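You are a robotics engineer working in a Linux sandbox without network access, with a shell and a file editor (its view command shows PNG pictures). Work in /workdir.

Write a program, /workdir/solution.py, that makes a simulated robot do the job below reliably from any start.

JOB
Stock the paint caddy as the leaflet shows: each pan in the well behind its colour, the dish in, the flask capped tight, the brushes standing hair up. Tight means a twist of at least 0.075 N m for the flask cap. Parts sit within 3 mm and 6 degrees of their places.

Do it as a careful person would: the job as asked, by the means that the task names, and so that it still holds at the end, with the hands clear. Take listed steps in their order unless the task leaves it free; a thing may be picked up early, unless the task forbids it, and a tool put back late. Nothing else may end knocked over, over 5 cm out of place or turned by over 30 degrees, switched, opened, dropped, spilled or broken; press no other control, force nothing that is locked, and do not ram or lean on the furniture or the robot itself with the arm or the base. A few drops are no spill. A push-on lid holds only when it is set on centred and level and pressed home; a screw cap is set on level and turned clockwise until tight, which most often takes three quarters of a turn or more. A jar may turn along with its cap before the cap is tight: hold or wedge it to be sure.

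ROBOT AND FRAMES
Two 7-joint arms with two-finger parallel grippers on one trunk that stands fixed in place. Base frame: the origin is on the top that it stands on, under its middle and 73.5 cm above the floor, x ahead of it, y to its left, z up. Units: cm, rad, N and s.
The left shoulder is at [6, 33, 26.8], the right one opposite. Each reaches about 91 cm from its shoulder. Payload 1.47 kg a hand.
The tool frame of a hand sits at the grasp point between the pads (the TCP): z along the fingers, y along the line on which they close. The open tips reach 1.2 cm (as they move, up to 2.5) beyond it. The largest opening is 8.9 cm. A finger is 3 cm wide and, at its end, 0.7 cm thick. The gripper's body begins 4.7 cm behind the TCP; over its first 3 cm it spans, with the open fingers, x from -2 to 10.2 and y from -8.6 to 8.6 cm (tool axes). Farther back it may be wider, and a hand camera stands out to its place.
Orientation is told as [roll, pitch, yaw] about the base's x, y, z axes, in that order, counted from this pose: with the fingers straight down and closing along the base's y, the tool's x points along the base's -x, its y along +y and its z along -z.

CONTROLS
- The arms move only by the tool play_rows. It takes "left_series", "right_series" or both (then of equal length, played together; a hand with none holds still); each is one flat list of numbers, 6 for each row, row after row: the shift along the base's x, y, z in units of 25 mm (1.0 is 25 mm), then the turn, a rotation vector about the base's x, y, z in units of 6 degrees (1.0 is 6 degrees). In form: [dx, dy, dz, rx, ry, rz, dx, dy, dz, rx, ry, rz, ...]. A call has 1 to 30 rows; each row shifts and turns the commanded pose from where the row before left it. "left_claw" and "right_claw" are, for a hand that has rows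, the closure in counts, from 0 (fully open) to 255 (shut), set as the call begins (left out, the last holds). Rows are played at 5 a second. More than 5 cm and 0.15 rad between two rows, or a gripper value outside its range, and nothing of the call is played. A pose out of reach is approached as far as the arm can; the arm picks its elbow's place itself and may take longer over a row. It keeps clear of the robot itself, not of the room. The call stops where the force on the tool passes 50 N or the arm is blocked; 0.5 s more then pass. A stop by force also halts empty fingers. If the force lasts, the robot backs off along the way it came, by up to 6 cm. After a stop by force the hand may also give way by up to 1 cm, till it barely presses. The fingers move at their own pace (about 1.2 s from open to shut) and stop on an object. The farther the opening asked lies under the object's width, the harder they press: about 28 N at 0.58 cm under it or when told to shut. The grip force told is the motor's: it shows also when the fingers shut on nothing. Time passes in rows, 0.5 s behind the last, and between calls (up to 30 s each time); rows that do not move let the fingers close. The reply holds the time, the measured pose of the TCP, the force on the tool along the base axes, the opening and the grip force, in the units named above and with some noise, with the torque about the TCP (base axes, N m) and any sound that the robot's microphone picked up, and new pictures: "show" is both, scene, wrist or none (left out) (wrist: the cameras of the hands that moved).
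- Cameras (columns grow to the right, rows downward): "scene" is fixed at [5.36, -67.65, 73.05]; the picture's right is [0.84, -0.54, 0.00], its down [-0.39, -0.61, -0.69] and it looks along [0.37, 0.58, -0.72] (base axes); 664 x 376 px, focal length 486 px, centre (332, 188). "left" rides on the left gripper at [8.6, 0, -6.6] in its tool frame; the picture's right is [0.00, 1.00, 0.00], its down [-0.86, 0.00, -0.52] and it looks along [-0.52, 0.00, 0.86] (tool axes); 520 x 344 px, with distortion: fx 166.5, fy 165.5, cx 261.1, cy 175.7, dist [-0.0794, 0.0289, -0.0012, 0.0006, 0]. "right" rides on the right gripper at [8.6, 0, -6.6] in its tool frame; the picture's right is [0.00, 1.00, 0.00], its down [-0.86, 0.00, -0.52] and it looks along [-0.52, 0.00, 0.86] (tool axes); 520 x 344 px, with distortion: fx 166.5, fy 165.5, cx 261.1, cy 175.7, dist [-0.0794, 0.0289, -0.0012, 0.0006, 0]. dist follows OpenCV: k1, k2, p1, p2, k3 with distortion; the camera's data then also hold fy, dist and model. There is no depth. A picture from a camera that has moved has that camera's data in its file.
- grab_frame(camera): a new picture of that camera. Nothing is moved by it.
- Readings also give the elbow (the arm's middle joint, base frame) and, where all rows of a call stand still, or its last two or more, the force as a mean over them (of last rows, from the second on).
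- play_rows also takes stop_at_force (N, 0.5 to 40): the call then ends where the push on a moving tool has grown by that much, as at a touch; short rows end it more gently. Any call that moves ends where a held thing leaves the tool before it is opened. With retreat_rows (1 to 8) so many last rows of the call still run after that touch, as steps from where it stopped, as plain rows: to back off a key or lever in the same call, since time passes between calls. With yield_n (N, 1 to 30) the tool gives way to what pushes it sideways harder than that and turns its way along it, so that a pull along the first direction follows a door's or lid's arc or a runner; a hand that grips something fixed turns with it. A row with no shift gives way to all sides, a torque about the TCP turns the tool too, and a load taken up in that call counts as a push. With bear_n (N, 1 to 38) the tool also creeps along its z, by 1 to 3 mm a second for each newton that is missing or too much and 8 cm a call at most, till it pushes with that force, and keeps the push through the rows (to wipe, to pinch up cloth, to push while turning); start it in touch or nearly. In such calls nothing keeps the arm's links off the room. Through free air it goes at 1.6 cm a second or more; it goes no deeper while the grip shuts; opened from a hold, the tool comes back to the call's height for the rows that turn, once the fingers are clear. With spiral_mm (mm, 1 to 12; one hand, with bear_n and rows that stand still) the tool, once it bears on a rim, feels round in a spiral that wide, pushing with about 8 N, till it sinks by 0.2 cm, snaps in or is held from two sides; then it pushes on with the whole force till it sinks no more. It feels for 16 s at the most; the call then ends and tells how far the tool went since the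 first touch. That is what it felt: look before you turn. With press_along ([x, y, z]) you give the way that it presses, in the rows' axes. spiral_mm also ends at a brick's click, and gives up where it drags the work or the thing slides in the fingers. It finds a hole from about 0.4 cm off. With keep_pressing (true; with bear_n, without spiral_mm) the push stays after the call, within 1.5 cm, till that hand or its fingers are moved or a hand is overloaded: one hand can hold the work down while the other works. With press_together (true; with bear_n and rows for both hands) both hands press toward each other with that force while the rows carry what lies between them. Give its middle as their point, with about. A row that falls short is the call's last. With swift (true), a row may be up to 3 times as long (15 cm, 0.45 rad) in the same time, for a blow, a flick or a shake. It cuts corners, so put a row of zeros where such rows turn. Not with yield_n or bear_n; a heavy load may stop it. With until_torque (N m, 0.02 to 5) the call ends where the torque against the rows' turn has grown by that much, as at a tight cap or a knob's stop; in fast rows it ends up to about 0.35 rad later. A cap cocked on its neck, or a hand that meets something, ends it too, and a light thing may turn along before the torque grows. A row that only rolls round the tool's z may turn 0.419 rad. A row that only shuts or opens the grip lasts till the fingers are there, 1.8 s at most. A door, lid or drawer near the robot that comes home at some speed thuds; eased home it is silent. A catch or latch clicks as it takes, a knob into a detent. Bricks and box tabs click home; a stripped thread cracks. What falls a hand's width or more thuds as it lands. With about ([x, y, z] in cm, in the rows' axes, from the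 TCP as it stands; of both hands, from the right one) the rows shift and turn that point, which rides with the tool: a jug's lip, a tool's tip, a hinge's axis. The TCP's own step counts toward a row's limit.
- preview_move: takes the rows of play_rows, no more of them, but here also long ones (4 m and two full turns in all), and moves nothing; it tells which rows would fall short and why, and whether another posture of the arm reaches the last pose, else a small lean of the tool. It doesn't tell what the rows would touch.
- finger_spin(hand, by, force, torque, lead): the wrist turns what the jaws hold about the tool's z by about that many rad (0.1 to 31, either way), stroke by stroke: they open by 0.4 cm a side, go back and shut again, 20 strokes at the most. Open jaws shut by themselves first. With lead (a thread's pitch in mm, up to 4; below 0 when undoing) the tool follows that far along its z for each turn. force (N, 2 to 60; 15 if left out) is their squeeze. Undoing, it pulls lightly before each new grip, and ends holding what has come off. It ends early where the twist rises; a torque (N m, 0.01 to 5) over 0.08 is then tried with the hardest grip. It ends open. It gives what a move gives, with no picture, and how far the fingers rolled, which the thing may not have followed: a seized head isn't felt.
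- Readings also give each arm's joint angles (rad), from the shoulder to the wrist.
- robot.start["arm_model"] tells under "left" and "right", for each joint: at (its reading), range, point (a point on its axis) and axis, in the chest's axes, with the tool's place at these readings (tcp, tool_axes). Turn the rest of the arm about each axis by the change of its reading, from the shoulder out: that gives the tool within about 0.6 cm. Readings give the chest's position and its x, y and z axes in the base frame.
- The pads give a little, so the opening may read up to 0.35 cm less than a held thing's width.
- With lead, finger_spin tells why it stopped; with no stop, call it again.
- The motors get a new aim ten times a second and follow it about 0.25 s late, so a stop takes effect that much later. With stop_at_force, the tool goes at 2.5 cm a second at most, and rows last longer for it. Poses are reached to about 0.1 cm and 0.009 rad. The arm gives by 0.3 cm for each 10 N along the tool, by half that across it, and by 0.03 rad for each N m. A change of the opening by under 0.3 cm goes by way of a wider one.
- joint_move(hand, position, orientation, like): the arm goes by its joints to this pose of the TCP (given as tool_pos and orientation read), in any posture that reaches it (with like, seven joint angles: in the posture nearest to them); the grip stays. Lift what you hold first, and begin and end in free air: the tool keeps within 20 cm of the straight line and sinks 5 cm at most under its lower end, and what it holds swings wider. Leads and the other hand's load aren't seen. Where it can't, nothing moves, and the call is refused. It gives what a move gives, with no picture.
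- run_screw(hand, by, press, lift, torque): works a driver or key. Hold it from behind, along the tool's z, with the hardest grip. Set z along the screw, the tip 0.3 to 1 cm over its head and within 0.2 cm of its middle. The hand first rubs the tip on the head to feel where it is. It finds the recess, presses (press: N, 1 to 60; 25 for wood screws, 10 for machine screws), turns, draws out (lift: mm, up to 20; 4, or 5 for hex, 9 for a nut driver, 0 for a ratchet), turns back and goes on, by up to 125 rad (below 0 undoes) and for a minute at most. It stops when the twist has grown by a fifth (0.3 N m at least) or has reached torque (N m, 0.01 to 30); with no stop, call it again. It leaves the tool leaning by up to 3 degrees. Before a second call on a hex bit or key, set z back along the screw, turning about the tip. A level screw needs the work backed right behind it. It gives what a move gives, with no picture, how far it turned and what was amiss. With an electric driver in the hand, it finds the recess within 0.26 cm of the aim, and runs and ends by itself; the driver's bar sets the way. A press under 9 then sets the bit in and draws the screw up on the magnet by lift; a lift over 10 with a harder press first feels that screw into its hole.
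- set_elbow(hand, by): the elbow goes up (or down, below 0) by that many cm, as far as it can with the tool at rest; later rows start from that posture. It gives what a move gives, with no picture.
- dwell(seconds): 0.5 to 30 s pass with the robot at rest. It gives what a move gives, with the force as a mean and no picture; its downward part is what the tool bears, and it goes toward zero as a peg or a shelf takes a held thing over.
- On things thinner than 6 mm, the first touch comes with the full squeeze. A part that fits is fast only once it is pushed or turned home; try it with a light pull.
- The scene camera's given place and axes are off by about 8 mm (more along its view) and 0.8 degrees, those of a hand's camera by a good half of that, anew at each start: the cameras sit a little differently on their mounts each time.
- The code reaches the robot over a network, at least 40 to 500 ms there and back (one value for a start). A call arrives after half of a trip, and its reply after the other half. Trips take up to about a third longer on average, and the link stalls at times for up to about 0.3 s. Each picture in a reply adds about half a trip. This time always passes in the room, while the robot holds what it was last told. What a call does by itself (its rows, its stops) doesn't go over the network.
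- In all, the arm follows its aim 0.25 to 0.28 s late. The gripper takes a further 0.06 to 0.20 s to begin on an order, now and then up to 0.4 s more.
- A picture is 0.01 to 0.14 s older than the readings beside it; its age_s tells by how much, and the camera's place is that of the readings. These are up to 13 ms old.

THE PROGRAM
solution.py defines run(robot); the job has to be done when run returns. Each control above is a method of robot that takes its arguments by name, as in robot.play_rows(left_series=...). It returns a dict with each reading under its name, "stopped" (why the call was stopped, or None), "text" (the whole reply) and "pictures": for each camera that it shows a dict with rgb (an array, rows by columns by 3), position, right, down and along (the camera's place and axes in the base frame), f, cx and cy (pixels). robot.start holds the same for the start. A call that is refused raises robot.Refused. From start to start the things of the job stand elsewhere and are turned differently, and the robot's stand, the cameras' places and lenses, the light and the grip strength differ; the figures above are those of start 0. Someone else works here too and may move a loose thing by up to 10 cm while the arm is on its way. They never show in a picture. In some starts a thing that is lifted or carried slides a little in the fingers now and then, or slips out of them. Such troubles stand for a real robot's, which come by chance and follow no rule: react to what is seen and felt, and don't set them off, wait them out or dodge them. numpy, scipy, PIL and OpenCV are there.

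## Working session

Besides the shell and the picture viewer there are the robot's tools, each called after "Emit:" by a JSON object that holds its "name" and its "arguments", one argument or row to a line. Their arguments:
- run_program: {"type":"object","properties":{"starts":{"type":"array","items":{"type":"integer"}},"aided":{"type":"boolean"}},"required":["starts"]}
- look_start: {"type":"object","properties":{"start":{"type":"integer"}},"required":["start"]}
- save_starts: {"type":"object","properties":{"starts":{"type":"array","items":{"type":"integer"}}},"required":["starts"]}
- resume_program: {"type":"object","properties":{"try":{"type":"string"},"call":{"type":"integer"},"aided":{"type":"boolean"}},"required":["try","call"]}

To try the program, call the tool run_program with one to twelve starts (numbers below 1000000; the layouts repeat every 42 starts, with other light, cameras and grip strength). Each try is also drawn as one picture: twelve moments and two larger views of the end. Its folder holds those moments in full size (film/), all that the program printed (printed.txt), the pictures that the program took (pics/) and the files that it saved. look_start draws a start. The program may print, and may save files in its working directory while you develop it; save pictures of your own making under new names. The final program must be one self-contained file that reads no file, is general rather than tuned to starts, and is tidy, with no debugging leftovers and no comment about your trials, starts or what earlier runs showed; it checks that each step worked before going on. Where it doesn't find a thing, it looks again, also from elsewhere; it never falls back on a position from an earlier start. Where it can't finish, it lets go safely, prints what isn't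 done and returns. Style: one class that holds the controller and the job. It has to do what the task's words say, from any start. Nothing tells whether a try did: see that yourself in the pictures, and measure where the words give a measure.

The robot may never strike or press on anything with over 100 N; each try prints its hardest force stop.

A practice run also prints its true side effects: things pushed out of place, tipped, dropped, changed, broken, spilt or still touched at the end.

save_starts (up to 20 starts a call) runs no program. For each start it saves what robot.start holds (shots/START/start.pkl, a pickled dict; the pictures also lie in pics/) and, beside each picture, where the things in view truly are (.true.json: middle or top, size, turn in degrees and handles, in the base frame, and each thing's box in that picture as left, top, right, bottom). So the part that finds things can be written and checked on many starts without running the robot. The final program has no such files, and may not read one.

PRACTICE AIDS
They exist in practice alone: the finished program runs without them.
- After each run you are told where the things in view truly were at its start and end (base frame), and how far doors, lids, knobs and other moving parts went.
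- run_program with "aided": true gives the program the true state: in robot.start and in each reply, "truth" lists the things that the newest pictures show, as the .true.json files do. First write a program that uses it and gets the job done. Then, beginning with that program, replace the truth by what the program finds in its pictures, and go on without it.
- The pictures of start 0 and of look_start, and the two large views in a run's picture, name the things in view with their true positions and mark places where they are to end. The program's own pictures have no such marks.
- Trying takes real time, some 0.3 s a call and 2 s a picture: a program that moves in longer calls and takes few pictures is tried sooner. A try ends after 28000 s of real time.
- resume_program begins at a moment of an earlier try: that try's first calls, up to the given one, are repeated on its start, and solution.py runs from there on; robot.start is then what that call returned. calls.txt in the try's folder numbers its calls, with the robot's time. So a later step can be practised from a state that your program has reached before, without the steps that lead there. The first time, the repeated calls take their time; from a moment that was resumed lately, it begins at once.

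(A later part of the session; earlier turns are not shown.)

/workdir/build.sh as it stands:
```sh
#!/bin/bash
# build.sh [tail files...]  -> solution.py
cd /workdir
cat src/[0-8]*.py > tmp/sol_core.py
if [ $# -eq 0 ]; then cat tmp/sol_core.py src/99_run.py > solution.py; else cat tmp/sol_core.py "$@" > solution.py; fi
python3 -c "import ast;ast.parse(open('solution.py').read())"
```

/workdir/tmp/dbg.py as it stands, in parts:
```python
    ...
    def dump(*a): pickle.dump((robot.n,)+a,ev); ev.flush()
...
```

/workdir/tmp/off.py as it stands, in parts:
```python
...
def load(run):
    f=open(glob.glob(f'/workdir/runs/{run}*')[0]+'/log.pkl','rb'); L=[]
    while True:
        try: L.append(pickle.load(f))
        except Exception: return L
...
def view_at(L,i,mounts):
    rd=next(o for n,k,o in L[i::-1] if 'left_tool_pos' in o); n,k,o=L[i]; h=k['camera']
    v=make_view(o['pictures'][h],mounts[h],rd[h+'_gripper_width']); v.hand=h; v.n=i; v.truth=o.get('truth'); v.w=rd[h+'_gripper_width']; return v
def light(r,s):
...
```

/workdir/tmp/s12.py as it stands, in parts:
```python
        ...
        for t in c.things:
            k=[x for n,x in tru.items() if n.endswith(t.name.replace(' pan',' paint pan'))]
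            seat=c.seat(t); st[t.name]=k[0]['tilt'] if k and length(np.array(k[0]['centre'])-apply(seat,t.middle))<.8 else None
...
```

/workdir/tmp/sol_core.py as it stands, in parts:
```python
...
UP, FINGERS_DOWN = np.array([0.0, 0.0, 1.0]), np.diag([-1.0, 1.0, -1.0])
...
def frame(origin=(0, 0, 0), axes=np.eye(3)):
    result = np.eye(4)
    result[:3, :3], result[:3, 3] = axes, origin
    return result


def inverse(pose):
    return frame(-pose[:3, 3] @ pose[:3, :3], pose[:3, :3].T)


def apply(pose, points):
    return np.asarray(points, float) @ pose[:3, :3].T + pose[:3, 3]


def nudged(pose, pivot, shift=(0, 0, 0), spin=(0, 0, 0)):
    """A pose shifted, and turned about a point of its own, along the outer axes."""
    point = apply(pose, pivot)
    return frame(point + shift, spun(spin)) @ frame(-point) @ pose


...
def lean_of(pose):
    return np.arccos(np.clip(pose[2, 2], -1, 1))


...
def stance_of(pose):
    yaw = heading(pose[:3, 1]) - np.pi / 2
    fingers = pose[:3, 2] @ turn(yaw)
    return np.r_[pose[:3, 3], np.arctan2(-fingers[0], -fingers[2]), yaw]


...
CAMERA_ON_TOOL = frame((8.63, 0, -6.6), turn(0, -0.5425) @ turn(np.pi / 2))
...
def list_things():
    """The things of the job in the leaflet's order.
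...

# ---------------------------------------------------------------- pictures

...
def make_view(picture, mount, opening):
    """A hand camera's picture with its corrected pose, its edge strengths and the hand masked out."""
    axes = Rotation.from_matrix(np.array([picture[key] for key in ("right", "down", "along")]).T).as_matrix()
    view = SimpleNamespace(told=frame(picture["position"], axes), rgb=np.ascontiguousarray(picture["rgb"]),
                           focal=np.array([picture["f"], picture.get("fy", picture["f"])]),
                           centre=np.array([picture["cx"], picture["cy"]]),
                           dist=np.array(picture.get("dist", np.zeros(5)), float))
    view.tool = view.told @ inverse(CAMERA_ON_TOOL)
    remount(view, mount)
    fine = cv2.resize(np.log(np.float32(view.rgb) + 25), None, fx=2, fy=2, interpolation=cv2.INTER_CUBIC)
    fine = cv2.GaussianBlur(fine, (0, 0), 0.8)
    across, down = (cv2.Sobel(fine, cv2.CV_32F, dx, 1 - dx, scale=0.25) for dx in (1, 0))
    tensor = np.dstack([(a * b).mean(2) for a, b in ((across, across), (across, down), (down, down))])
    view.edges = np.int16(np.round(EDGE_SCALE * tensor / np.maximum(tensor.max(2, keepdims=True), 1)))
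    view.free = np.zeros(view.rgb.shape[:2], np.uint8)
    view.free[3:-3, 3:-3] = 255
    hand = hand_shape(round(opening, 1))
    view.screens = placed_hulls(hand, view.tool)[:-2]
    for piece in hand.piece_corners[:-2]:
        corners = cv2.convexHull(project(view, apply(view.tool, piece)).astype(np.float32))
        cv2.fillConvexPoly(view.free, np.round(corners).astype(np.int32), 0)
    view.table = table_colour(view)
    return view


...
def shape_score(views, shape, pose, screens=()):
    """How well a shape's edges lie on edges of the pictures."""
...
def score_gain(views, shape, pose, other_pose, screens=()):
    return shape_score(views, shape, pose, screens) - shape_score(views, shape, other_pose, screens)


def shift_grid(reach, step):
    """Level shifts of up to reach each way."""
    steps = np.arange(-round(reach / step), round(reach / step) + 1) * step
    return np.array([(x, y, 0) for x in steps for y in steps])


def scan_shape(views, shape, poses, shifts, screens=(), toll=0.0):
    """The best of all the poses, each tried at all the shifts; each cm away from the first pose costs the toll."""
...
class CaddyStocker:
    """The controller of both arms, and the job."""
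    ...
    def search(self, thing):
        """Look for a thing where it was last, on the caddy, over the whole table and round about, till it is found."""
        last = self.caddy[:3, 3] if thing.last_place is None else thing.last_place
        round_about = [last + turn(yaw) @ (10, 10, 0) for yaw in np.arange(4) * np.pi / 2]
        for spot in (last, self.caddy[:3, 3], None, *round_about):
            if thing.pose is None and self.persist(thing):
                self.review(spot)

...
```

```bash
cd /workdir/tmp; cat > b1.py <<'EOF'
"bias statistics of the pans' insertions"
from v import *
import glob,re
out=[]
for d in sorted(glob.glob('/workdir/runs/0[12]*')):
    r,s=re.search(r'(\d+)_start(\d+)',d).groups()
    if int(r)<19 or int(r)==22: continue
    try: L,E,m,G=light(r,s)
    except Exception as e: continue
    c=CaddyStocker(type('R',(),{'start':L[0][2]})); TH={t.name:t for t in c.things}
    for i,ev in enumerate(E):
        if ev[1]!='hold' or ev[5] or 'pan' not in ev[2]: continue
        if E[i-1][1]=='hold' and not E[i-1][5]: continue
        nxt=[x for x in E[i+1:i+9] if x[1] in('placed','again','before')]
        if not nxt or nxt[0][1]!='placed': continue
        tries=sum(1 for x in E[i:i+9] if x[1]=='hold' and x[0]<nxt[0][0])
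        key=ev[2].replace(' pan',' paint pan'); T=[t for t in L[ev[0]][2]['truth'] if t['name']==key]; T2=[t for t in L[nxt[0][0]][2]['truth'] if t['name']==key]
        if not T or not T2: continue
        p=L[ev[0]][2]['pictures']; p=p.get('right') or p.get('left')
        tool=frame(p['position'],np.array([p[k] for k in ('right','down','along')]).T)@inverse(CAMERA_ON_TOOL)
        ax=np.array([np.cross(tool[:3,1],UP),tool[:3,1],UP]); t=TH[ev[2]]
        eh=np.array(T[0]['centre'])-apply(tool@ev[4],t.middle); es=np.array(T2[0]['centre'])-apply(nxt[0][3],t.middle)
        ea=np.array(T[0]['centre'])-apply(tool@E[i-1][3],t.middle) if E[i-1][1]=='hold' else eh
        out.append((int(r)*1000+int(s),tries,stance_of(tool)[3],*(ax@eh),*(ax@es),*eh[:2],*es[:2],*(ax@ea),T[0]['tilt'],ax[0,1]))
    del L
pickle.dump(np.array(out),open('b1.pkl','wb'))
EOF
timeout 560 python3 b1.py; cat > b2.py <<'EOF'
import numpy as np,pickle
np.set_printoptions(suppress=True,precision=3,linewidth=200)
A=pickle.load(open('b1.pkl','rb')); print(len(A),'first-try failures',(A[:,1]>1).mean())
def rep(n,k): 
    B=A[k]
    if len(B): print(n,len(B),'fail %.2f'%(B[:,1]>1).mean(),'hold',B[:,3:6].mean(0),B[:,3:6].std(0),'seat',B[:,6:8].mean(0),B[:,6:8].std(0),'prior',B[:,13].mean().round(3),B[:,13].std().round(3))
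rep('all',A[:,0]>0)
for p in (0,-.3,-.5,.3,.5): rep('pitch %.1f'%p,abs(A[:,2]-p)<.05)
rep('fail',A[:,1]>1); rep('ok',A[:,1]==1); rep('ac=+y',A[:,17]>.5); rep('ac=-y',A[:,17]<-.5)
for r in np.unique(A[:,0]): rep(int(r),A[:,0]==r)
EOF
python3 b2.py
```

```text
383 first-try failures 0.14882506527415143
all 383 fail 0.15 hold [ 0.022 -0.007  0.032] [0.074 0.039 0.056] seat [-0.004  0.007] [0.048 0.046] prior 0.036 0.073
pitch 0.0 270 fail 0.14 hold [ 0.005 -0.008  0.031] [0.061 0.038 0.058] seat [-0.008  0.011] [0.048 0.046] prior 0.023 0.061
pitch -0.3 33 fail 0.06 hold [0.058 0.    0.024] [0.086 0.04  0.051] seat [ 0.019 -0.005] [0.045 0.045] prior 0.067 0.083
pitch -0.5 68 fail 0.24 hold [ 0.072 -0.011  0.037] [0.088 0.038 0.045] seat [ 0.002 -0.002] [0.048 0.041] prior 0.084 0.083
pitch 0.3 3 fail 0.33 hold [-0.038 -0.039  0.009] [0.028 0.011 0.017] seat [-0.034 -0.005] [0.019 0.006] prior -0.094 0.025
pitch 0.5 3 fail 0.00 hold [-0.003  0.026  0.046] [0.037 0.056 0.04 ] seat [-0.015  0.037] [0.018 0.046] prior -0.046 0.038
fail 57 fail 1.00 hold [ 0.03  -0.023  0.044] [0.092 0.039 0.057] seat [ 0.017 -0.006] [0.049 0.049] prior 0.05 0.088
ok 326 fail 0.00 hold [ 0.021 -0.005  0.03 ] [0.07  0.038 0.056] seat [-0.008  0.01 ] [0.047 0.045] prior 0.034 0.07
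ac=+y 20 fail 0.25 hold [ 0.019  0.015 -0.001] [0.058 0.036 0.07 ] seat [ 0.01  -0.017] [0.04  0.046] prior 0.009 0.072
ac=-y 354 fail 0.14 hold [ 0.021 -0.008  0.033] [0.075 0.038 0.055] seat [-0.005  0.009] [0.049 0.045] prior 0.037 0.073
19043 12 fail 0.67 hold [ 0.08  -0.014  0.02 ] [0.029 0.034 0.033] seat [ 0.037 -0.052] [0.039 0.036] prior 0.06 0.065
19050 12 fail 0.08 hold [0.058 0.011 0.007] [0.051 0.035 0.038] seat [0.012 0.013] [0.045 0.037] prior 0.009 0.044
19054 12 fail 0.25 hold [ 0.04  -0.013  0.052] [0.06  0.026 0.031] seat [ 0.    -0.018] [0.034 0.041] prior 0.07 0.094
19057 12 fail 0.25 hold [-0.165 -0.029  0.161] [0.047 0.026 0.046] seat [-0.05   0.003] [0.055 0.05 ] prior -0.087 0.032
19063 12 fail 0.00 hold [-0.021 -0.043  0.035] [0.049 0.032 0.044] seat [-0.027 -0.026] [0.018 0.045] prior 0.029 0.06
19074 12 fail 0.00 hold [ 0.003  0.002 -0.01 ] [0.054 0.041 0.031] seat [-0.024  0.023] [0.041 0.037] prior 0.044 0.067
20087 12 fail 0.08 hold [-0.008  0.004  0.018] [0.054 0.028 0.061] seat [-0.024  0.014] [0.048 0.049] prior 0.01 0.052
20088 12 fail 0.25 hold [ 0.096 -0.007  0.039] [0.056 0.026 0.034] seat [0.028 0.013] [0.051 0.036] prior 0.079 0.079
20093 12 fail 0.00 hold [-0.034 -0.018  0.02 ] [0.065 0.034 0.036] seat [-0.041  0.009] [0.028 0.045] prior -0.002 0.079
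20104 12 fail 0.08 hold [0.012 0.006 0.021] [0.058 0.039 0.046] seat [-0.035  0.029] [0.046 0.044] prior 0.014 0.047
20112 12 fail 0.08 hold [0.033 0.02  0.02 ] [0.038 0.03  0.052] seat [0.016 0.014] [0.012 0.039] prior 0.035 0.052
20118 12 fail 0.17 hold [ 0.075 -0.033  0.017] [0.062 0.035 0.065] seat [0.021 0.027] [0.033 0.029] prior 0.073 0.051
20122 12 fail 0.17 hold [-0.033  0.028  0.033] [0.03  0.03  0.029] seat [-0.037  0.043] [0.054 0.038] prior -0.008 0.051
21132 12 fail 0.08 hold [ 0.062 -0.009  0.006] [0.063 0.032 0.058] seat [0.019 0.027] [0.042 0.046] prior 0.055 0.091
21136 12 fail 0.00 hold [ 0.004 -0.009  0.007] [0.055 0.022 0.057] seat [-0.012 -0.012] [0.049 0.037] prior 0.03 0.057
21137 12 fail 0.17 hold [-0.014 -0.019  0.024] [0.058 0.027 0.047] seat [-0.045 -0.001] [0.05  0.044] prior -0.01 0.06
21139 12 fail 0.08 hold [0.032 0.013 0.024] [0.061 0.031 0.044] seat [-0.004  0.019] [0.036 0.016] prior 0.04 0.06
21140 12 fail 0.08 hold [ 0.071 -0.026  0.031] [0.066 0.032 0.057] seat [ 0.03  -0.005] [0.038 0.048] prior 0.054 0.061
21142 11 fail 0.18 hold [ 0.021 -0.034  0.04 ] [0.044 0.031 0.051] seat [-0.029  0.015] [0.056 0.032] prior 0.042 0.063
21143 12 fail 0.08 hold [0.033 0.052 0.047] [0.052 0.026 0.026] seat [0.023 0.05 ] [0.033 0.042] prior 0.03 0.048
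21144 12 fail 0.00 hold [ 0.001 -0.006  0.017] [0.041 0.027 0.042] seat [-0.015 -0.002] [0.013 0.026] prior 0.031 0.056
21148 12 fail 0.33 hold [ 0.031 -0.004  0.032] [0.068 0.033 0.055] seat [-0.015  0.003] [0.053 0.041] prior 0.067 0.077
23142 12 fail 0.17 hold [ 0.037 -0.027  0.071] [0.101 0.037 0.062] seat [-0.018 -0.022] [0.047 0.039] prior 0.065 0.083
23150 12 fail 0.17 hold [ 0.047 -0.001  0.052] [0.048 0.029 0.046] seat [0.043 0.007] [0.05  0.049] prior 0.052 0.05
23152 12 fail 0.33 hold [ 0.059 -0.038  0.026] [0.053 0.027 0.052] seat [0.025 0.006] [0.017 0.03 ] prior 0.051 0.097
23155 12 fail 0.17 hold [ 0.033 -0.003  0.024] [0.062 0.028 0.079] seat [-0.005  0.02 ] [0.041 0.041] prior 0.047 0.063
23156 12 fail 0.08 hold [ 0.051 -0.029  0.039] [0.08  0.045 0.065] seat [0.028 0.006] [0.038 0.031] prior 0.079 0.073
23157 12 fail 0.08 hold [ 0.008 -0.013  0.019] [0.075 0.03  0.04 ] seat [-0.007  0.006] [0.041 0.043] prior 0.021 0.064
23159 12 fail 0.08 hold [0.013 0.036 0.042] [0.055 0.032 0.054] seat [0.002 0.026] [0.042 0.056] prior 0.022 0.037
23161 12 fail 0.25 hold [ 0.032 -0.025  0.024] [0.054 0.036 0.032] seat [-0.012  0.002] [0.042 0.033] prior 0.089 0.059
23162 12 fail 0.08 hold [-0.002  0.002  0.026] [0.061 0.035 0.041] seat [-0.014 -0.001] [0.033 0.058] prior 0.006 0.052
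23163 12 fail 0.25 hold [ 0.052 -0.017  0.031] [0.044 0.037 0.054] seat [ 0.    -0.005] [0.027 0.044] prior 0.057 0.087
```

```bash
cd /workdir/tmp; cat > b3.py <<'EOF'
"pivot search for held things"
from v import *
import glob,re
for a in sys.argv[1:]:
    r,s=a.split('_'); L,E,m,G=light(r,s); out=[]
    TH={t.name:t for t in list_things()}
    for i,ev in enumerate(E):
        if ev[1]!='hold' or ev[5] or 'brush' in ev[2]: continue
        t=TH[ev[2]]; v=view_at(L,ev[0],m); key=ev[2].replace(' pan',' paint pan'); T=[x for x in v.truth if x['name'].endswith(key)]
        closing=v.tool[:3,1]; ways=np.array([np.cross(closing,UP),-UP]); pose=v.tool@ev[4]; anchor=t.middle
        poses=[nudged(v.tool@ev[3],anchor,spin=p*closing) for p in (0,*np.arange(-12,13)/20)]
        sl=scan_shape([v],t.shape,poses,shift_grid(.9,.075)[:,:2]@ways,toll=.03)
        out.append((round(score_gain([v],t.shape,sl,pose),3),ev[0],ev[2][:5],T[0]['tilt'] if T else None,round(float(np.degrees(lean_of(sl)))),round(shape_score([v],t.shape,pose),2),(np.array(T[0]['centre'])-apply(sl,t.middle)).round(1).tolist() if T else None))
    print(a,'level',sorted(o for o in out if not o[3] or o[3]<3)[-2:],'\n   ASLANT',[o for o in out if o[3] and o[3]>=3],flush=True)
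EOF
(timeout 500 python3 b3.py 023_163 023_161 023_155 023_152 021_148 020_112 019_57 > o1.txt 2>&1 & timeout 500 python3 b3.py 019_54 019_43 019_50 020_88 020_93 020_118 020_122 020_87 > o2.txt 2>&1; wait); cat o1.txt o2.txt | grep -v "ASLANT \[\]"; grep -h "hold B" ../runs/02*/printed.txt ../runs/019*/printed.txt | grep -E "\), ([3-9]|[1-9][0-9])\)$" | wc -l
```

```text
023_163 level [(0.064, 444, 'cap', None, 3, 0.34, None), (0.148, 200, 'pink ', 2, 9, 0.33, [-0.0, 0.6, -0.5])] 
   ASLANT [(0.077, 103, 'blue ', 27, 26, 0.37, [0.2, -0.1, 0.1]), (0.095, 108, 'blue ', 20, 17, 0.41, [0.6, -0.1, 0.1]), (0.127, 113, 'blue ', 19, 14, 0.4, [-0.3, -0.0, -0.9]), (0.095, 118, 'blue ', 18, 17, 0.42, [0.2, -0.0, 0.1]), (0.089, 123, 'blue ', 17, 17, 0.41, [0.3, -0.1, 0.2]), (0.052, 128, 'blue ', 17, 17, 0.44, [0.2, -0.0, 0.1]), (0.072, 133, 'blue ', 15, 17, 0.4, [0.1, -0.1, 0.2])]
023_161 level [(0.095, 191, 'black', 0, 15, 0.41, [-0.0, 0.3, -0.1]), (0.192, 378, 'cap', None, 34, 0.28, None)] 
023_155 level [(0.115, 162, 'orang', 0, 17, 0.35, [-0.0, 0.5, -0.7]), (0.13, 404, 'cap', None, 34, 0.33, None)] 
023_152 level [(0.036, 248, 'grey ', 0, 3, 0.44, [-0.0, -0.0, 0.0]), (0.044, 414, 'cap', None, 3, 0.39, None)] 
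021_148 level [(0.035, 412, 'cap', None, 3, 0.41, None), (0.037, 307, 'green', 0, 3, 0.53, [0.0, 0.2, 0.3])] 
020_112 level [(0.087, 302, 'green', 0, 3, 0.43, [-0.0, 0.2, 0.1]), (0.115, 335, 'teal ', 0, 14, 0.4, [-0.1, 0.7, -0.5])] 
019_57 level [(0.101, 361, 'dish', 0, 0, 0.4, [-0.1, -0.0, -0.0]), (0.119, 320, 'teal ', 0, 23, 0.41, [0.9, 0.0, -0.8])] 
019_54 level [(0.17, 350, 'grey ', 0, 14, 0.33, [-0.2, 0.7, -0.6]), (0.188, 297, 'black', 0, 20, 0.33, [0.6, 0.1, -0.9])] 
   ASLANT [(0.134, 315, 'grey ', 7, 34, 0.18, [0.3, -0.1, -1.0]), (0.11, 454, 'dish', 3, 3, 0.26, [-0.0, 0.0, 0.0])]
019_43 level [(0.131, 371, 'dish', 0, 0, 0.34, [-0.0, 0.0, 0.1]), (0.132, 346, 'teal ', 0, 9, 0.41, [-0.1, 0.6, -0.5])] 
   ASLANT [(0.172, 377, 'dish', 6, 5, 0.31, [0.0, 0.1, 0.1])]
019_50 level [(0.114, 399, 'dish', 0, 0, 0.27, [0.2, 0.1, 0.1]), (0.149, 82, 'blue ', 0, 12, 0.4, [0.2, -0.1, -0.1])] 
020_88 level [(0.09, 422, 'cap', None, 35, 0.4, None), (0.094, 101, 'blue ', 0, 26, 0.4, [0.1, -0.3, 0.5])] 
020_93 level [(0.097, 86, 'blue ', 0, 23, 0.42, [0.6, -0.1, -0.7]), (0.124, 433, 'cap', None, 35, 0.37, None)] 
020_118 level [(0.06, 386, 'cap', None, 34, 0.33, None), (0.105, 240, 'grey ', 0, 14, 0.36, [0.0, 0.1, -0.3])] 
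020_122 level [(0.089, 83, 'blue ', 0, 14, 0.41, [-0.1, 0.7, -0.6]), (0.104, 353, 'teal ', 0, 6, 0.53, [0.0, 0.1, 0.5])] 
020_87 level [(0.106, 305, 'teal ', 0, 9, 0.46, [-0.0, -0.1, 0.2]), (0.108, 83, 'blue ', 0, 23, 0.41, [0.0, 0.9, -0.7])] 
13
```

```bash
cd /workdir; ./build.sh; awk 'length>120' solution.py; python3 -m pyflakes solution.py 2>&1 | head; wc -l solution.py; tail -5 solution.py
```

```text
python3.13: No module named pyflakes
1540 solution.py
                print(f"Not done: the {thing.name} is not {wanted}.")


def run(robot):
    CaddyStocker(robot).work()
```

Emit:
{"name": "run_program", "arguments": {
  "starts": [165,166,167,168,170,173,175,187,191,193]
}}

```text
start 165: the program ran to its end; ended at 1049 s after 512 calls; force stops 0; side effects: none; picture: runs/024_start165/film.png
truly, at the start (base frame, cm): paint caddy middle [23.9, -2.7, 1.4], turned -86.0 degrees; yellow paint pan middle [34.7, -26.6, 0.7], turned -88.0 degrees; orange paint pan middle [15.1, -27.1, 0.7], turned -86.0 degrees; red paint pan middle [37.5, -20.0, 0.7], turned -86.0 degrees; pink paint pan middle [26.5, -28.7, 0.7], turned -93.0 degrees; purple paint pan middle [40.5, -34.2, 0.7], turned 9.0 degrees; blue paint pan middle [23.7, -21.3, 0.7], turned 174.0 degrees; teal paint pan middle [21.0, -33.0, 0.7], turned -90.0 degrees; green paint pan middle [28.6, -34.3, 0.7], turned -92.0 degrees; beige paint pan middle [28.4, -23.4, 0.7], turned -95.0 degrees; brown paint pan middle [39.8, -29.4, 0.7], turned -108.0 degrees; grey paint pan middle [20.5, -28.2, 0.7], turned -78.0 degrees; black paint pan middle [33.1, -22.3, 0.7], turned 172.0 degrees; mixing dish middle [42.4, -11.4, 0.9], turned 65.0 degrees; square water flask middle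 [43.8, -2.6, 3.1], turned -88.0 degrees; thin red brush middle [34.5, 18.4, 1.7], turned -100.0 degrees
truly, at the end (base frame, cm): paint caddy middle [23.9, -2.7, 1.4], turned -86.0 degrees; yellow paint pan middle [24.6, 8.6, 2.9], turned -86.0 degrees; orange paint pan middle [24.9, 5.7, 2.9], turned -86.0 degrees; red paint pan middle [25.1, 3.0, 2.9], turned 94.0 degrees; pink paint pan middle [25.3, 0.2, 2.9], turned 94.0 degrees; purple paint pan middle [25.4, -2.6, 2.9], turned 94.0 degrees; blue paint pan middle [25.7, -5.4, 2.9], turned -86.0 degrees; teal paint pan middle [19.0, 8.1, 2.9], turned -86.0 degrees; green paint pan middle [19.2, 5.3, 2.9], turned -86.0 degrees; beige paint pan middle [19.4, 2.5, 2.9], turned 94.0 degrees; brown paint pan middle [19.6, -0.2, 2.9], turned 94.0 degrees; grey paint pan middle [19.8, -3.0, 2.9], turned 94.0 degrees; black paint pan middle [20.1, -5.8, 2.9], turned -86.0 degrees; mixing dish middle [21.0, -12.0, 3.1], turned 135.0 degrees; square water flask middle [28.6, -11.5, 4.3], turned -175.0 degrees; thin red brush middle [28.8, 7.8, 8.6], turned -161.0 degrees

start 166: the program ran to its end; ended at 1069 s after 466 calls; force stops 0; side effects: none; picture: runs/024_start166/film.png
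truly, at the start (base frame, cm): paint caddy middle [25.2, -1.8, 1.4], turned -89.0 degrees; yellow paint pan middle [41.0, -18.2, 0.7], turned -92.0 degrees; orange paint pan middle [16.6, -28.4, 0.7], turned -67.0 degrees; red paint pan middle [35.8, -28.1, 0.7], turned -128.0 degrees; pink paint pan middle [24.3, -32.0, 0.7], turned -86.0 degrees; purple paint pan middle [43.8, -33.7, 0.7], turned 154.0 degrees; blue paint pan middle [23.3, -21.2, 0.7], turned 159.0 degrees; teal paint pan middle [27.4, -28.1, 0.7], turned -80.0 degrees; green paint pan middle [44.1, -27.6, 0.7], turned -80.0 degrees; beige paint pan middle [29.7, -21.7, 0.7], turned -90.0 degrees; brown paint pan middle [43.7, -22.7, 0.7], turned -122.0 degrees; grey paint pan middle [16.5, -19.0, 0.7], turned -76.0 degrees; black paint pan middle [35.1, -19.5, 0.7], turned -115.0 degrees; mixing dish middle [38.3, -11.0, 0.9], turned -96.0 degrees; square water flask middle [44.3, -2.6, 3.1], turned -92.0 degrees; thin red brush middle [33.7, 19.6, 1.7], turned -96.0 degrees
truly, at the end (base frame, cm): paint caddy middle [25.3, -1.8, 1.4], turned -90.0 degrees; yellow paint pan middle [26.8, 9.4, 2.9], turned 90.0 degrees; orange paint pan middle [26.8, 6.5, 2.9], turned 90.0 degrees; red paint pan middle [26.8, 3.8, 2.9], turned 90.0 degrees; pink paint pan middle [26.8, 0.9, 2.9], turned 90.0 degrees; purple paint pan middle [26.9, -1.8, 2.9], turned 90.0 degrees; blue paint pan middle [26.9, -4.6, 2.9], turned -90.0 degrees; teal paint pan middle [21.2, 9.4, 2.9], turned -90.0 degrees; green paint pan middle [21.2, 6.6, 2.9], turned 90.0 degrees; beige paint pan middle [21.2, 3.8, 2.9], turned 90.0 degrees; brown paint pan middle [21.2, 1.0, 2.9], turned -90.0 degrees; grey paint pan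 middle [21.2, -1.9, 2.9], turned -89.0 degrees; black paint pan middle [21.2, -4.7, 2.9], turned 90.0 degrees; mixing dish middle [21.7, -10.9, 3.1], turned 176.0 degrees; square water flask middle [29.4, -10.9, 4.3], turned 91.0 degrees; thin red brush middle [30.9, 8.7, 8.6], turned -165.0 degrees

start 167: the program ran to its end; ended at 821 s after 436 calls; force stops 0; side effects: none; picture: runs/024_start167/film.png
truly, at the start (base frame, cm): paint caddy middle [29.8, -6.0, 1.4], turned -90.0 degrees; yellow paint pan middle [34.7, -28.0, 0.7], turned 114.0 degrees; orange paint pan middle [17.7, -32.8, 0.7], turned -119.0 degrees; red paint pan middle [43.6, -22.0, 0.7], turned -92.0 degrees; pink paint pan middle [28.6, -28.5, 0.7], turned -87.0 degrees; purple paint pan middle [49.3, -32.5, 0.7], turned 31.0 degrees; blue paint pan middle [15.3, -19.9, 0.7], turned -96.0 degrees; teal paint pan middle [25.4, -32.4, 0.7], turned -103.0 degrees; green paint pan middle [41.6, -31.2, 0.7], turned -61.0 degrees; beige paint pan middle [28.2, -23.6, 0.7], turned -88.0 degrees; brown paint pan middle [46.1, -26.2, 0.7], turned -102.0 degrees; grey paint pan middle [20.1, -24.7, 0.7], turned -76.0 degrees; black paint pan middle [33.9, -23.2, 0.7], turned -93.0 degrees; mixing dish middle [44.3, -14.5, 0.9], turned -97.0 degrees; square water flask middle [46.2, -4.8, 3.1], turned -70.0 degrees; thin red brush middle [30.4, 16.2, 1.7], turned -91.0 degrees
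truly, at the end (base frame, cm): paint caddy middle [29.8, -6.1, 1.4], turned -90.0 degrees; yellow paint pan middle [31.4, 5.1, 2.9], turned -90.0 degrees; orange paint pan middle [31.4, 2.3, 2.9], turned 90.0 degrees; red paint pan middle [31.4, -0.5, 2.9], turned 90.0 degrees; pink paint pan middle [31.4, -3.3, 2.9], turned -91.0 degrees; purple paint pan middle [31.4, -6.1, 2.9], turned 90.0 degrees; blue paint pan middle [31.4, -8.9, 2.9], turned -90.0 degrees; teal paint pan middle [25.8, 5.1, 2.9], turned -90.0 degrees; green paint pan middle [25.8, 2.3, 2.9], turned 90.0 degrees; beige paint pan middle [25.8, -0.5, 2.9], turned 90.0 degrees; brown paint pan middle [25.8, -3.3, 2.9], turned 90.0 degrees; grey paint pan middle [25.8, -6.1, 2.9], turned -90.0 degrees; black paint pan middle [25.8, -8.9, 2.9], turned 90.0 degrees; mixing dish middle [26.3, -15.2, 3.1], turned -9.0 degrees; square water flask middle [33.8, -15.2, 4.3], turned 92.0 degrees; thin red brush middle [35.5, 4.1, 8.6], turned -166.0 degrees

start 168: the program ran to its end; ended at 944 s after 493 calls; force stops 0; side effects: none; picture: runs/024_start168/film.png
truly, at the start (base frame, cm): paint caddy middle [25.7, -3.6, 1.4], turned 103.0 degrees; yellow paint pan middle [34.2, -27.5, 0.7], turned -88.0 degrees; orange paint pan middle [15.5, -26.5, 0.7], turned -84.0 degrees; red paint pan middle [45.5, -18.6, 0.7], turned -44.0 degrees; pink paint pan middle [27.5, -26.5, 0.7], turned -88.0 degrees; purple paint pan middle [44.9, -32.6, 0.7], turned -108.0 degrees; blue paint pan middle [18.3, -21.5, 0.7], turned -84.0 degrees; teal paint pan middle [16.4, -32.7, 0.7], turned -83.0 degrees; green paint pan middle [40.9, -18.9, 0.7], turned -3.0 degrees; beige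 paint pan middle [28.2, -22.2, 0.7], turned -97.0 degrees; brown paint pan middle [37.2, -31.7, 0.7], turned -97.0 degrees; grey paint pan middle [11.3, -20.4, 0.7], turned -116.0 degrees; black paint pan middle [39.3, -24.4, 0.7], turned -95.0 degrees; mixing dish middle [42.4, -10.1, 0.9], turned -101.0 degrees; square water flask middle [46.0, -2.1, 3.1], turned -116.0 degrees; thin red brush middle [37.6, 19.9, 1.7], turned -92.0 degrees
truly, at the end (base frame, cm): paint caddy middle [25.8, -3.2, 1.4], turned 104.0 degrees; yellow paint pan middle [26.9, -14.4, 2.9], turned -76.0 degrees; orange paint pan middle [26.3, -11.7, 2.9], turned -76.0 degrees; red paint pan middle [25.6, -9.0, 2.9], turned 104.0 degrees; pink paint pan middle [25.0, -6.3, 2.9], turned 104.0 degrees; purple paint pan middle [24.3, -3.5, 2.9], turned 104.0 degrees; blue paint pan middle [23.6, -0.9, 2.9], turned -76.0 degrees; teal paint pan middle [32.4, -13.1, 2.9], turned 104.0 degrees; green paint pan middle [31.7, -10.4, 2.9], turned 104.0 degrees; beige paint pan middle [31.1, -7.7, 2.9], turned 104.0 degrees; brown paint pan middle [30.4, -4.9, 2.9], turned 104.0 degrees; grey paint pan middle [29.7, -2.2, 2.9], turned -76.0 degrees; black paint pan middle [29.1, 0.5, 2.9], turned 104.0 degrees; mixing dish middle [27.1, 6.4, 3.1], turned -29.0 degrees; square water flask middle [19.7, 4.6, 4.3], turned 103.0 degrees; thin red brush middle [22.8, -14.7, 8.6], turned 148.0 degrees

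start 170: the program ran to its end; ended at 975 s after 448 calls; force stops 0; side effects: none; picture: runs/024_start170/film.png
truly, at the start (base frame, cm): paint caddy middle [24.8, -3.4, 1.4], turned -97.0 degrees; yellow paint pan middle [34.9, -28.5, 0.7], turned -80.0 degrees; orange paint pan middle [22.5, -31.4, 0.7], turned -101.0 degrees; red paint pan middle [45.8, -19.9, 0.7], turned -99.0 degrees; pink paint pan middle [29.4, -27.1, 0.7], turned -95.0 degrees; purple paint pan middle [52.1, -25.9, 0.7], turned -90.0 degrees; blue paint pan middle [11.6, -16.3, 0.7], turned -87.0 degrees; teal paint pan middle [28.1, -33.8, 0.7], turned -41.0 degrees; green paint pan middle [40.5, -27.1, 0.7], turned -76.0 degrees; beige paint pan middle [17.8, -21.1, 0.7], turned -80.0 degrees; brown paint pan middle [40.2, -32.2, 0.7], turned -61.0 degrees; grey paint pan middle [30.1, -21.5, 0.7], turned -106.0 degrees; black paint pan middle [38.8, -22.4, 0.7], turned 113.0 degrees; mixing dish middle [42.9, -13.2, 0.9], turned -114.0 degrees; square water flask middle [43.8, -5.4, 3.1], turned -113.0 degrees; thin red brush middle [35.3, 20.4, 1.7], turned -90.0 degrees
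truly, at the end (base frame, cm): paint caddy middle [24.8, -3.3, 1.4], turned -96.0 degrees; yellow paint pan middle [27.6, 7.6, 2.9], turned 84.0 degrees; orange paint pan middle [27.3, 4.9, 2.9], turned -96.0 degrees; red paint pan middle [27.0, 2.1, 2.9], turned 84.0 degrees; pink paint pan middle [26.7, -0.6, 2.9], turned -96.0 degrees; purple paint pan middle [26.4, -3.5, 2.9], turned 84.0 degrees; blue paint pan middle [26.1, -6.3, 2.9], turned -96.0 degrees; teal paint pan middle [22.0, 8.3, 2.9], turned 84.0 degrees; green paint pan middle [21.8, 5.5, 2.9], turned 84.0 degrees; beige paint pan middle [21.4, 2.7, 2.9], turned -96.0 degrees; brown paint pan middle [21.1, -0.1, 2.9], turned 84.0 degrees; grey paint pan middle [20.8, -2.8, 2.9], turned -97.0 degrees; black paint pan middle [20.5, -5.6, 2.9], turned -96.0 degrees; mixing dish middle [20.3, -12.0, 3.1], turned -62.0 degrees; square water flask middle [27.8, -12.8, 4.3], turned 173.0 degrees; thin red brush middle [31.6, 6.4, 8.6], turned -142.0 degrees

start 173: the program ran to its end; ended at 1286 s after 651 calls; force stops 0; side effects: none; picture: runs/024_start173/film.png
truly, at the start (base frame, cm): paint caddy middle [23.3, -33.6, 1.4], turned -85.0 degrees; yellow paint pan middle [33.9, -57.0, 0.7], turned -68.0 degrees; orange paint pan middle [10.5, -56.5, 0.7], turned -27.0 degrees; red paint pan middle [42.3, -52.4, 0.7], turned -76.0 degrees; pink paint pan middle [16.7, -50.7, 0.7], turned -98.0 degrees; purple paint pan middle [44.5, -60.5, 0.7], turned -69.0 degrees; blue paint pan middle [8.7, -43.8, 0.7], turned 4.0 degrees; teal paint pan middle [15.5, -58.8, 0.7], turned -55.0 degrees; green paint pan middle [39.2, -57.6, 0.7], turned -145.0 degrees; beige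 paint pan middle [27.0, -56.3, 0.7], turned -88.0 degrees; brown paint pan middle [39.1, -64.5, 0.7], turned -111.0 degrees; grey paint pan middle [10.2, -50.6, 0.7], turned -58.0 degrees; black paint pan middle [36.3, -51.6, 0.7], turned -77.0 degrees; mixing dish middle [41.1, -44.2, 0.9], turned -61.0 degrees; square water flask middle [36.3, -31.2, 3.1], turned -155.0 degrees; thin red brush middle [34.1, -11.3, 1.7], turned -88.0 degrees
truly, at the end (base frame, cm): paint caddy middle [23.4, -33.7, 1.4], turned -85.0 degrees; yellow paint pan middle [24.1, -22.5, 2.9], turned 95.0 degrees; orange paint pan middle [24.4, -25.2, 2.9], turned 95.0 degrees; red paint pan middle [24.5, -28.0, 2.9], turned 94.0 degrees; pink paint pan middle [24.8, -30.8, 2.9], turned 95.0 degrees; purple paint pan middle [25.0, -33.6, 2.9], turned -85.0 degrees; blue paint pan middle [25.2, -36.4, 2.9], turned 95.0 degrees; teal paint pan middle [18.5, -22.9, 2.9], turned 95.0 degrees; green paint pan middle [18.8, -25.6, 2.9], turned -85.0 degrees; beige paint pan middle [19.0, -28.5, 2.9], turned -86.0 degrees; brown paint pan middle [19.2, -31.3, 2.9], turned -85.0 degrees; grey paint pan middle [19.5, -34.1, 2.9], turned -85.0 degrees; black paint pan middle [19.7, -36.8, 2.9], turned -86.0 degrees; mixing dish middle [20.7, -43.1, 3.1], turned -25.0 degrees; square water flask middle [28.3, -42.4, 4.3], turned 6.0 degrees; thin red brush middle [28.1, -23.1, 8.6], turned 169.0 degrees

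start 175: the program ran to its end; ended at 1262 s after 595 calls; force stops 0; side effects: none; picture: runs/024_start175/film.png
truly, at the start (base frame, cm): paint caddy middle [25.0, -3.2, 1.4], turned -92.0 degrees; yellow paint pan middle [35.3, -27.6, 0.7], turned -85.0 degrees; orange paint pan middle [21.2, -33.1, 0.7], turned -16.0 degrees; red paint pan middle [48.4, -9.5, 0.7], turned -112.0 degrees; pink paint pan middle [39.4, -20.2, 0.7], turned 144.0 degrees; purple paint pan middle [29.0, -28.2, 0.7], turned -63.0 degrees; teal paint pan middle [16.1, -24.4, 0.7], turned -87.0 degrees; green paint pan middle [44.4, -26.0, 0.7], turned -101.0 degrees; beige paint pan middle [28.8, -21.1, 0.7], turned -74.0 degrees; brown paint pan middle [39.1, -33.0, 0.7], turned -120.0 degrees; grey paint pan middle [23.0, -23.6, 0.7], turned -104.0 degrees; black paint pan middle [33.9, -21.3, 0.7], turned -89.0 degrees; mixing dish middle [38.3, -11.9, 0.9], turned 28.0 degrees; square water flask middle [40.1, -3.1, 3.1], turned -99.0 degrees; thin red brush middle [41.2, 19.1, 1.7], turned -80.0 degrees; medium blue brush middle [41.8, 15.5, 1.8], turned -80.0 degrees
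truly, at the end (base frame, cm): paint caddy middle [25.0, -3.3, 1.4], turned -93.0 degrees; yellow paint pan middle [27.1, 7.8, 2.9], turned 87.0 degrees; orange paint pan middle [27.0, 5.0, 2.9], turned 87.0 degrees; red paint pan middle [26.9, 2.2, 2.9], turned 88.0 degrees; pink paint pan middle [44.6, -18.9, 1.6], turned 150.0 degrees; purple paint pan middle [26.7, -3.3, 2.9], turned 88.0 degrees; blue paint pan middle [26.6, -6.2, 2.9], turned -93.0 degrees; teal paint pan middle [21.5, 8.0, 2.9], turned -93.0 degrees; green paint pan middle [21.4, 5.2, 2.9], turned 87.0 degrees; beige paint pan middle [21.3, 2.5, 2.9], turned 88.0 degrees; brown paint pan middle [21.2, -0.3, 2.9], turned 88.0 degrees; grey paint pan middle [21.0, -3.2, 2.9], turned -93.0 degrees; black paint pan middle [20.9, -6.0, 2.9], turned -92.0 degrees; mixing dish middle [21.1, -12.3, 3.1], turned 116.0 degrees; square water flask middle [28.7, -12.6, 4.3], turned -2.0 degrees; thin red brush middle [30.9, 6.7, 8.6], turned -166.0 degrees
Not done: the pink pan is not in its place.

start 187: the program ran to its end; ended at 930 s after 478 calls; force stops 0; side effects: none; picture: runs/024_start187/film.png
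truly, at the start (base frame, cm): paint caddy middle [24.1, -3.5, 1.4], turned -88.0 degrees; yellow paint pan middle [31.8, -26.4, 0.7], turned -76.0 degrees; orange paint pan middle [13.6, -27.2, 0.7], turned -68.0 degrees; red paint pan middle [44.0, -22.8, 0.7], turned -77.0 degrees; pink paint pan middle [14.7, -21.3, 0.7], turned 94.0 degrees; purple paint pan middle [46.5, -27.6, 0.7], turned -90.0 degrees; blue paint pan middle [11.3, -17.3, 0.7], turned -87.0 degrees; teal paint pan middle [24.7, -34.4, 0.7], turned -64.0 degrees; green paint pan middle [37.8, -27.4, 0.7], turned -81.0 degrees; beige paint pan middle [37.1, -10.0, 0.7], turned -112.0 degrees; brown paint pan middle [24.7, -20.3, 0.7], turned -93.0 degrees; grey paint pan middle [22.8, -28.2, 0.7], turned -100.0 degrees; black paint pan middle [35.7, -21.6, 0.7], turned -79.0 degrees; mixing dish middle [44.5, -10.6, 0.9], turned -97.0 degrees; square water flask middle [36.2, 4.4, 3.1], turned -76.0 degrees; thin red brush middle [35.6, 17.9, 1.7], turned -95.0 degrees
truly, at the end (base frame, cm): paint caddy middle [24.1, -3.5, 1.4], turned -88.0 degrees; yellow paint pan middle [25.2, 7.8, 2.9], turned 91.0 degrees; orange paint pan middle [25.3, 5.0, 2.9], turned 92.0 degrees; red paint pan middle [25.4, 2.2, 2.9], turned -88.0 degrees; pink paint pan middle [25.5, -0.6, 2.9], turned 92.0 degrees; purple paint pan middle [25.7, -3.4, 2.9], turned 92.0 degrees; blue paint pan middle [25.8, -6.2, 2.9], turned -89.0 degrees; teal paint pan middle [19.7, 7.6, 2.9], turned 92.0 degrees; green paint pan middle [19.7, 4.7, 2.9], turned 92.0 degrees; beige paint pan middle [19.8, 1.9, 2.9], turned 92.0 degrees; brown paint pan middle [19.9, -0.8, 2.9], turned -88.0 degrees; grey paint pan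 middle [20.0, -3.6, 2.9], turned -88.0 degrees; black paint pan middle [20.2, -6.5, 2.9], turned 92.0 degrees; mixing dish middle [20.9, -12.8, 3.1], turned 173.0 degrees; square water flask middle [28.5, -12.5, 4.3], turned 93.0 degrees; thin red brush middle [29.2, 7.0, 8.6], turned -160.0 degrees

start 191: the program ran to its end; ended at 913 s after 468 calls; force stops 0; side effects: none; picture: runs/024_start191/film.png
truly, at the start (base frame, cm): paint caddy middle [23.0, -3.5, 1.4], turned -110.0 degrees; yellow paint pan middle [34.3, -26.7, 0.7], turned -95.0 degrees; orange paint pan middle [16.1, -25.7, 0.7], turned -112.0 degrees; red paint pan middle [44.3, -15.3, 0.7], turned -88.0 degrees; pink paint pan middle [27.5, -28.5, 0.7], turned -86.0 degrees; purple paint pan middle [45.4, -33.3, 0.7], turned -120.0 degrees; blue paint pan middle [21.3, -21.7, 0.7], turned -89.0 degrees; teal paint pan middle [23.2, -33.4, 0.7], turned -88.0 degrees; green paint pan middle [45.0, -27.4, 0.7], turned -90.0 degrees; beige paint pan middle [28.4, -24.3, 0.7], turned -85.0 degrees; brown paint pan middle [28.5, -34.6, 0.7], turned 49.0 degrees; grey paint pan middle [17.0, -30.3, 0.7], turned -78.0 degrees; black paint pan middle [42.4, -20.5, 0.7], turned -89.0 degrees; mixing dish middle [41.7, -9.3, 0.9], turned -84.0 degrees; square water flask middle [38.8, 9.2, 3.1], turned -59.0 degrees; thin red brush middle [34.0, 19.4, 1.7], turned -98.0 degrees
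truly, at the end (base frame, cm): paint caddy middle [23.0, -3.4, 1.4], turned -110.0 degrees; yellow paint pan middle [28.3, 6.5, 2.9], turned 70.0 degrees; orange paint pan middle [27.4, 3.9, 2.9], turned -110.0 degrees; red paint pan middle [26.4, 1.3, 2.9], turned 70.0 degrees; pink paint pan middle [25.4, -1.4, 2.9], turned -110.0 degrees; purple paint pan middle [24.5, -4.0, 2.9], turned 70.0 degrees; blue paint pan middle [23.5, -6.6, 2.9], turned -110.0 degrees; teal paint pan middle [23.1, 8.4, 2.9], turned 70.0 degrees; green paint pan middle [22.1, 5.9, 2.9], turned 70.0 degrees; beige paint pan middle [21.2, 3.2, 2.9], turned 70.0 degrees; brown paint pan middle [20.2, 0.6, 2.9], turned 70.0 degrees; grey paint pan middle [19.3, -2.0, 2.9], turned 69.0 degrees; black paint pan middle [18.3, -4.6, 2.9], turned 70.0 degrees; mixing dish middle [16.5, -10.8, 3.1], turned 14.0 degrees; square water flask middle [23.7, -13.4, 4.3], turned -110.0 degrees; thin red brush middle [31.9, 4.4, 8.6], turned -95.0 degrees

start 193: the program ran to its end; ended at 947 s after 467 calls; force stops 0; side effects: none; picture: runs/024_start193/film.png
truly, at the start (base frame, cm): paint caddy middle [25.8, -4.3, 1.4], turned -89.0 degrees; yellow paint pan middle [35.1, -28.5, 0.7], turned -70.0 degrees; orange paint pan middle [7.9, -19.7, 0.7], turned -106.0 degrees; red paint pan middle [43.3, -23.4, 0.7], turned -92.0 degrees; pink paint pan middle [16.8, -29.9, 0.7], turned -91.0 degrees; purple paint pan middle [44.3, -33.8, 0.7], turned -79.0 degrees; blue paint pan middle [13.8, -16.6, 0.7], turned -66.0 degrees; teal paint pan middle [28.5, -32.6, 0.7], turned -70.0 degrees; green paint pan middle [41.1, -28.7, 0.7], turned 130.0 degrees; beige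 paint pan middle [17.4, -22.9, 0.7], turned -88.0 degrees; brown paint pan middle [37.4, -33.5, 0.7], turned -95.0 degrees; grey paint pan middle [23.9, -26.3, 0.7], turned -124.0 degrees; black paint pan middle [36.3, -22.3, 0.7], turned -83.0 degrees; mixing dish middle [40.9, -14.7, 0.9], turned -106.0 degrees; square water flask middle [38.1, -3.2, 3.1], turned -100.0 degrees; thin red brush middle [20.1, 18.5, 1.7], turned -87.0 degrees
truly, at the end (base frame, cm): paint caddy middle [25.9, -4.3, 1.4], turned -90.0 degrees; yellow paint pan middle [27.4, 6.9, 2.9], turned 90.0 degrees; orange paint pan middle [27.4, 4.0, 2.9], turned -90.0 degrees; red paint pan middle [27.4, 1.2, 2.9], turned 90.0 degrees; pink paint pan middle [27.4, -1.5, 2.9], turned 90.0 degrees; purple paint pan middle [27.4, -4.4, 2.9], turned 90.0 degrees; blue paint pan middle [27.4, -7.1, 2.9], turned -90.0 degrees; teal paint pan middle [21.9, 6.8, 2.9], turned 90.0 degrees; green paint pan middle [21.8, 4.0, 2.9], turned -90.0 degrees; beige paint pan middle [21.8, 1.2, 2.9], turned -90.0 degrees; brown paint pan middle [21.9, -1.6, 2.9], turned 90.0 degrees; grey paint pan middle [21.9, -4.4, 2.9], turned -90.0 degrees; black paint pan middle [21.9, -7.1, 2.9], turned 90.0 degrees; mixing dish middle [22.4, -13.5, 3.1], turned 76.0 degrees; square water flask middle [30.0, -13.5, 4.3], turned 1.0 degrees; thin red brush middle [31.5, 6.1, 8.6], turned -170.0 degrees
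```

```bash
cd /workdir; cp solution.py tmp/solution_run024.py; ls runs/024_start175 runs/024_start175/film; ls runs/024_start175/pics | wc -l; sed -n 105,175p runs/024_start175/calls.txt | cut -c1-170
```

```text
runs/024_start175:
calls.txt
film
film.png
pics
printed.txt
solution.py

runs/024_start175/film:
00_0s.png
01_36s.png
02_72s.png
03_96s.png
04_170s.png
05_235s.png
06_381s.png
07_541s.png
08_744s.png
09_875s.png
10_1083s.png
11_1262s.png
294
105 190.5 s play_rows
106 191.4 s play_rows
107 192.3 s play_rows
108 192.5 s grab_frame
109 193.8 s play_rows
110 195.4 s play_rows
111 196.9 s play_rows
112 198.6 s play_rows
113 199.8 s play_rows
114 199.9 s grab_frame
115 202.0 s play_rows
116 203.2 s play_rows
117 206.0 s joint_move
118 208.4 s play_rows
119 208.6 s grab_frame
120 210.9 s play_rows
121 212.6 s play_rows
122 212.8 s grab_frame
123 214.5 s play_rows
124 217.1 s joint_move
125 218.2 s play_rows
126 220.5 s play_rows
127 222.7 s joint_move
128 222.9 s grab_frame
129 224.2 s play_rows
130 226.8 s joint_move
131 227.0 s grab_frame
132 228.3 s play_rows
133 231.6 s joint_move
134 231.8 s grab_frame
135 233.1 s play_rows
136 234.7 s joint_move
137 234.9 s grab_frame
138 250.7 s play_rows
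139 256.5 s joint_move
140 256.6 s grab_frame
141 257.9 s play_rows
142 260.6 s joint_move
143 260.7 s grab_frame
144 262.0 s play_rows
145 265.4 s joint_move
146 265.6 s grab_frame
147 266.8 s play_rows
148 268.7 s joint_move
149 268.8 s grab_frame
150 300.0 s play_rows
151 301.9 s play_rows
152 308.7 s joint_move
153 310.9 s play_rows
154 311.1 s grab_frame
155 313.6 s play_rows
156 315.5 s play_rows
157 315.7 s grab_frame
158 317.4 s play_rows
159 321.2 s joint_move
160 324.3 s play_rows
161 324.5 s grab_frame
162 325.8 s play_rows
163 327.3 s play_rows
164 328.8 s play_rows
165 329.9 s play_rows
166 361.1 s play_rows
167 362.5 s play_rows
168 365.9 s joint_move
169 369.0 s play_rows
170 369.2 s grab_frame
171 370.9 s play_rows
172 372.8 s play_rows
173 375.9 s joint_move
174 376.1 s grab_frame
175 377.3 s play_rows
```

```bash
cd /workdir; ls runs/024_start175/pics | grep png | tr '\n' ' ' | cut -c1-1500; echo; cat runs/024_start175/pics/$(ls runs/024_start175/pics | grep json | sed -n 35p) | cut -c1-600; grep -n "def mont" -A10 tmp/off.py
```

```text
000_left.png 000_right.png 000_scene.png 006_right.png 009_right.png 013_right.png 016_right.png 020_right.png 024_right.png 027_right.png 031_right.png 036_right.png 039_right.png 043_right.png 047_right.png 055_left.png 060_left.png 065_left.png 071_left.png 074_left.png 078_left.png 081_left.png 085_left.png 095_right.png 099_right.png 103_right.png 110_right.png 117_right.png 121_right.png 125_right.png 132_right.png 139_right.png 144_right.png 148_right.png 155_right.png 158_right.png 161_right.png 165_right.png 169_right.png 172_right.png 176_right.png 179_right.png 185_right.png 188_right.png 193_right.png 203_right.png 207_right.png 210_right.png 214_right.png 217_right.png 221_right.png 224_right.png 227_right.png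 230_right.png 236_right.png 240_right.png 243_right.png 246_right.png 249_right.png 255_right.png 262_left.png 267_left.png 271_left.png 275_left.png 281_right.png 284_right.png 287_right.png 290_right.png 296_right.png 299_right.png 303_right.png 308_right.png 315_right.png 318_right.png 322_right.png 327_right.png 333_right.png 336_right.png 340_right.png 346_right.png 351_right.png 355_right.png 359_right.png 364_right.png 370_right.png 373_right.png 377_right.png 384_right.png 389_right.png 392_right.png 396_right.png 402_right.png 408_right.png 411_right.png 415_right.png 420_right.png 425_right.png 429_right.png 433_right.png 439_right.png 445_right.png 448_right.png 453_right.png 458_right.png 462_right.png 465_right.png 468_right.png 471_right.png 4

{"position": [34.23, -6.53, 20.55], "right": [0.8175, 0.5758, 0.0044], "down": [0.4905, -0.7001, 0.5188], "along": [0.3018, -0.422, -0.8549], "f": 166.5, "cx": 261.1, "cy": 175.7, "fy": 165.5, "dist": [-0.0794, 0.0289, -0.0012, 0.0006, 0], "model": "radial", "age_s": 0.035}
24:def mont(ims,cols,out='/workdir/tmp/a.png'):
25-    ims=list(ims)
26-    while len(ims)%cols: ims.append(ims[0]*0)
27-    cv2.imwrite(out,np.vstack([np.hstack(ims[i:i+cols]) for i in range(0,len(ims),cols)]))
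28-def sc(items,mk):
29-    t=[]
30-    for v,pose in items:
31-        p,n=visible_edges(v,mk,pose); a,b=edge_strength(v,project(v,apply(pose,p)),n); t.append(a/(a+.15))
32-    return np.concatenate(t).mean()
33-def fitd(groups,mk,d0,s=.05,n=900,z=0):
34-    "groups: [(views,(x,y,yaw))]"
```

```bash
cd /workdir; cat > tmp/pics.py <<'EOF'
"montage of a run's saved pictures: RUN START cols numbers..."
import sys,glob,cv2,numpy as np
r,s,cols=sys.argv[1:4]; ims=[]
for n in sys.argv[4:]:
    f=glob.glob(f'/workdir/runs/{r}_start{s}/pics/{int(n):03d}_*.png')[0]
    im=cv2.imread(f)[::-1,::-1].copy(); cv2.putText(im,n,(3,14),0,.5,(0,255,255)); ims.append(im)
cols=int(cols)
while len(ims)%cols: ims.append(ims[0]*0)
cv2.imwrite('/workdir/tmp/a.png',np.vstack([np.hstack(ims[i:i+cols]) for i in range(0,len(ims),cols)]))
EOF
python3 tmp/pics.py 024 175 3 144 148 155 158 161 165 169 172 176
```

```text
(no output)
```

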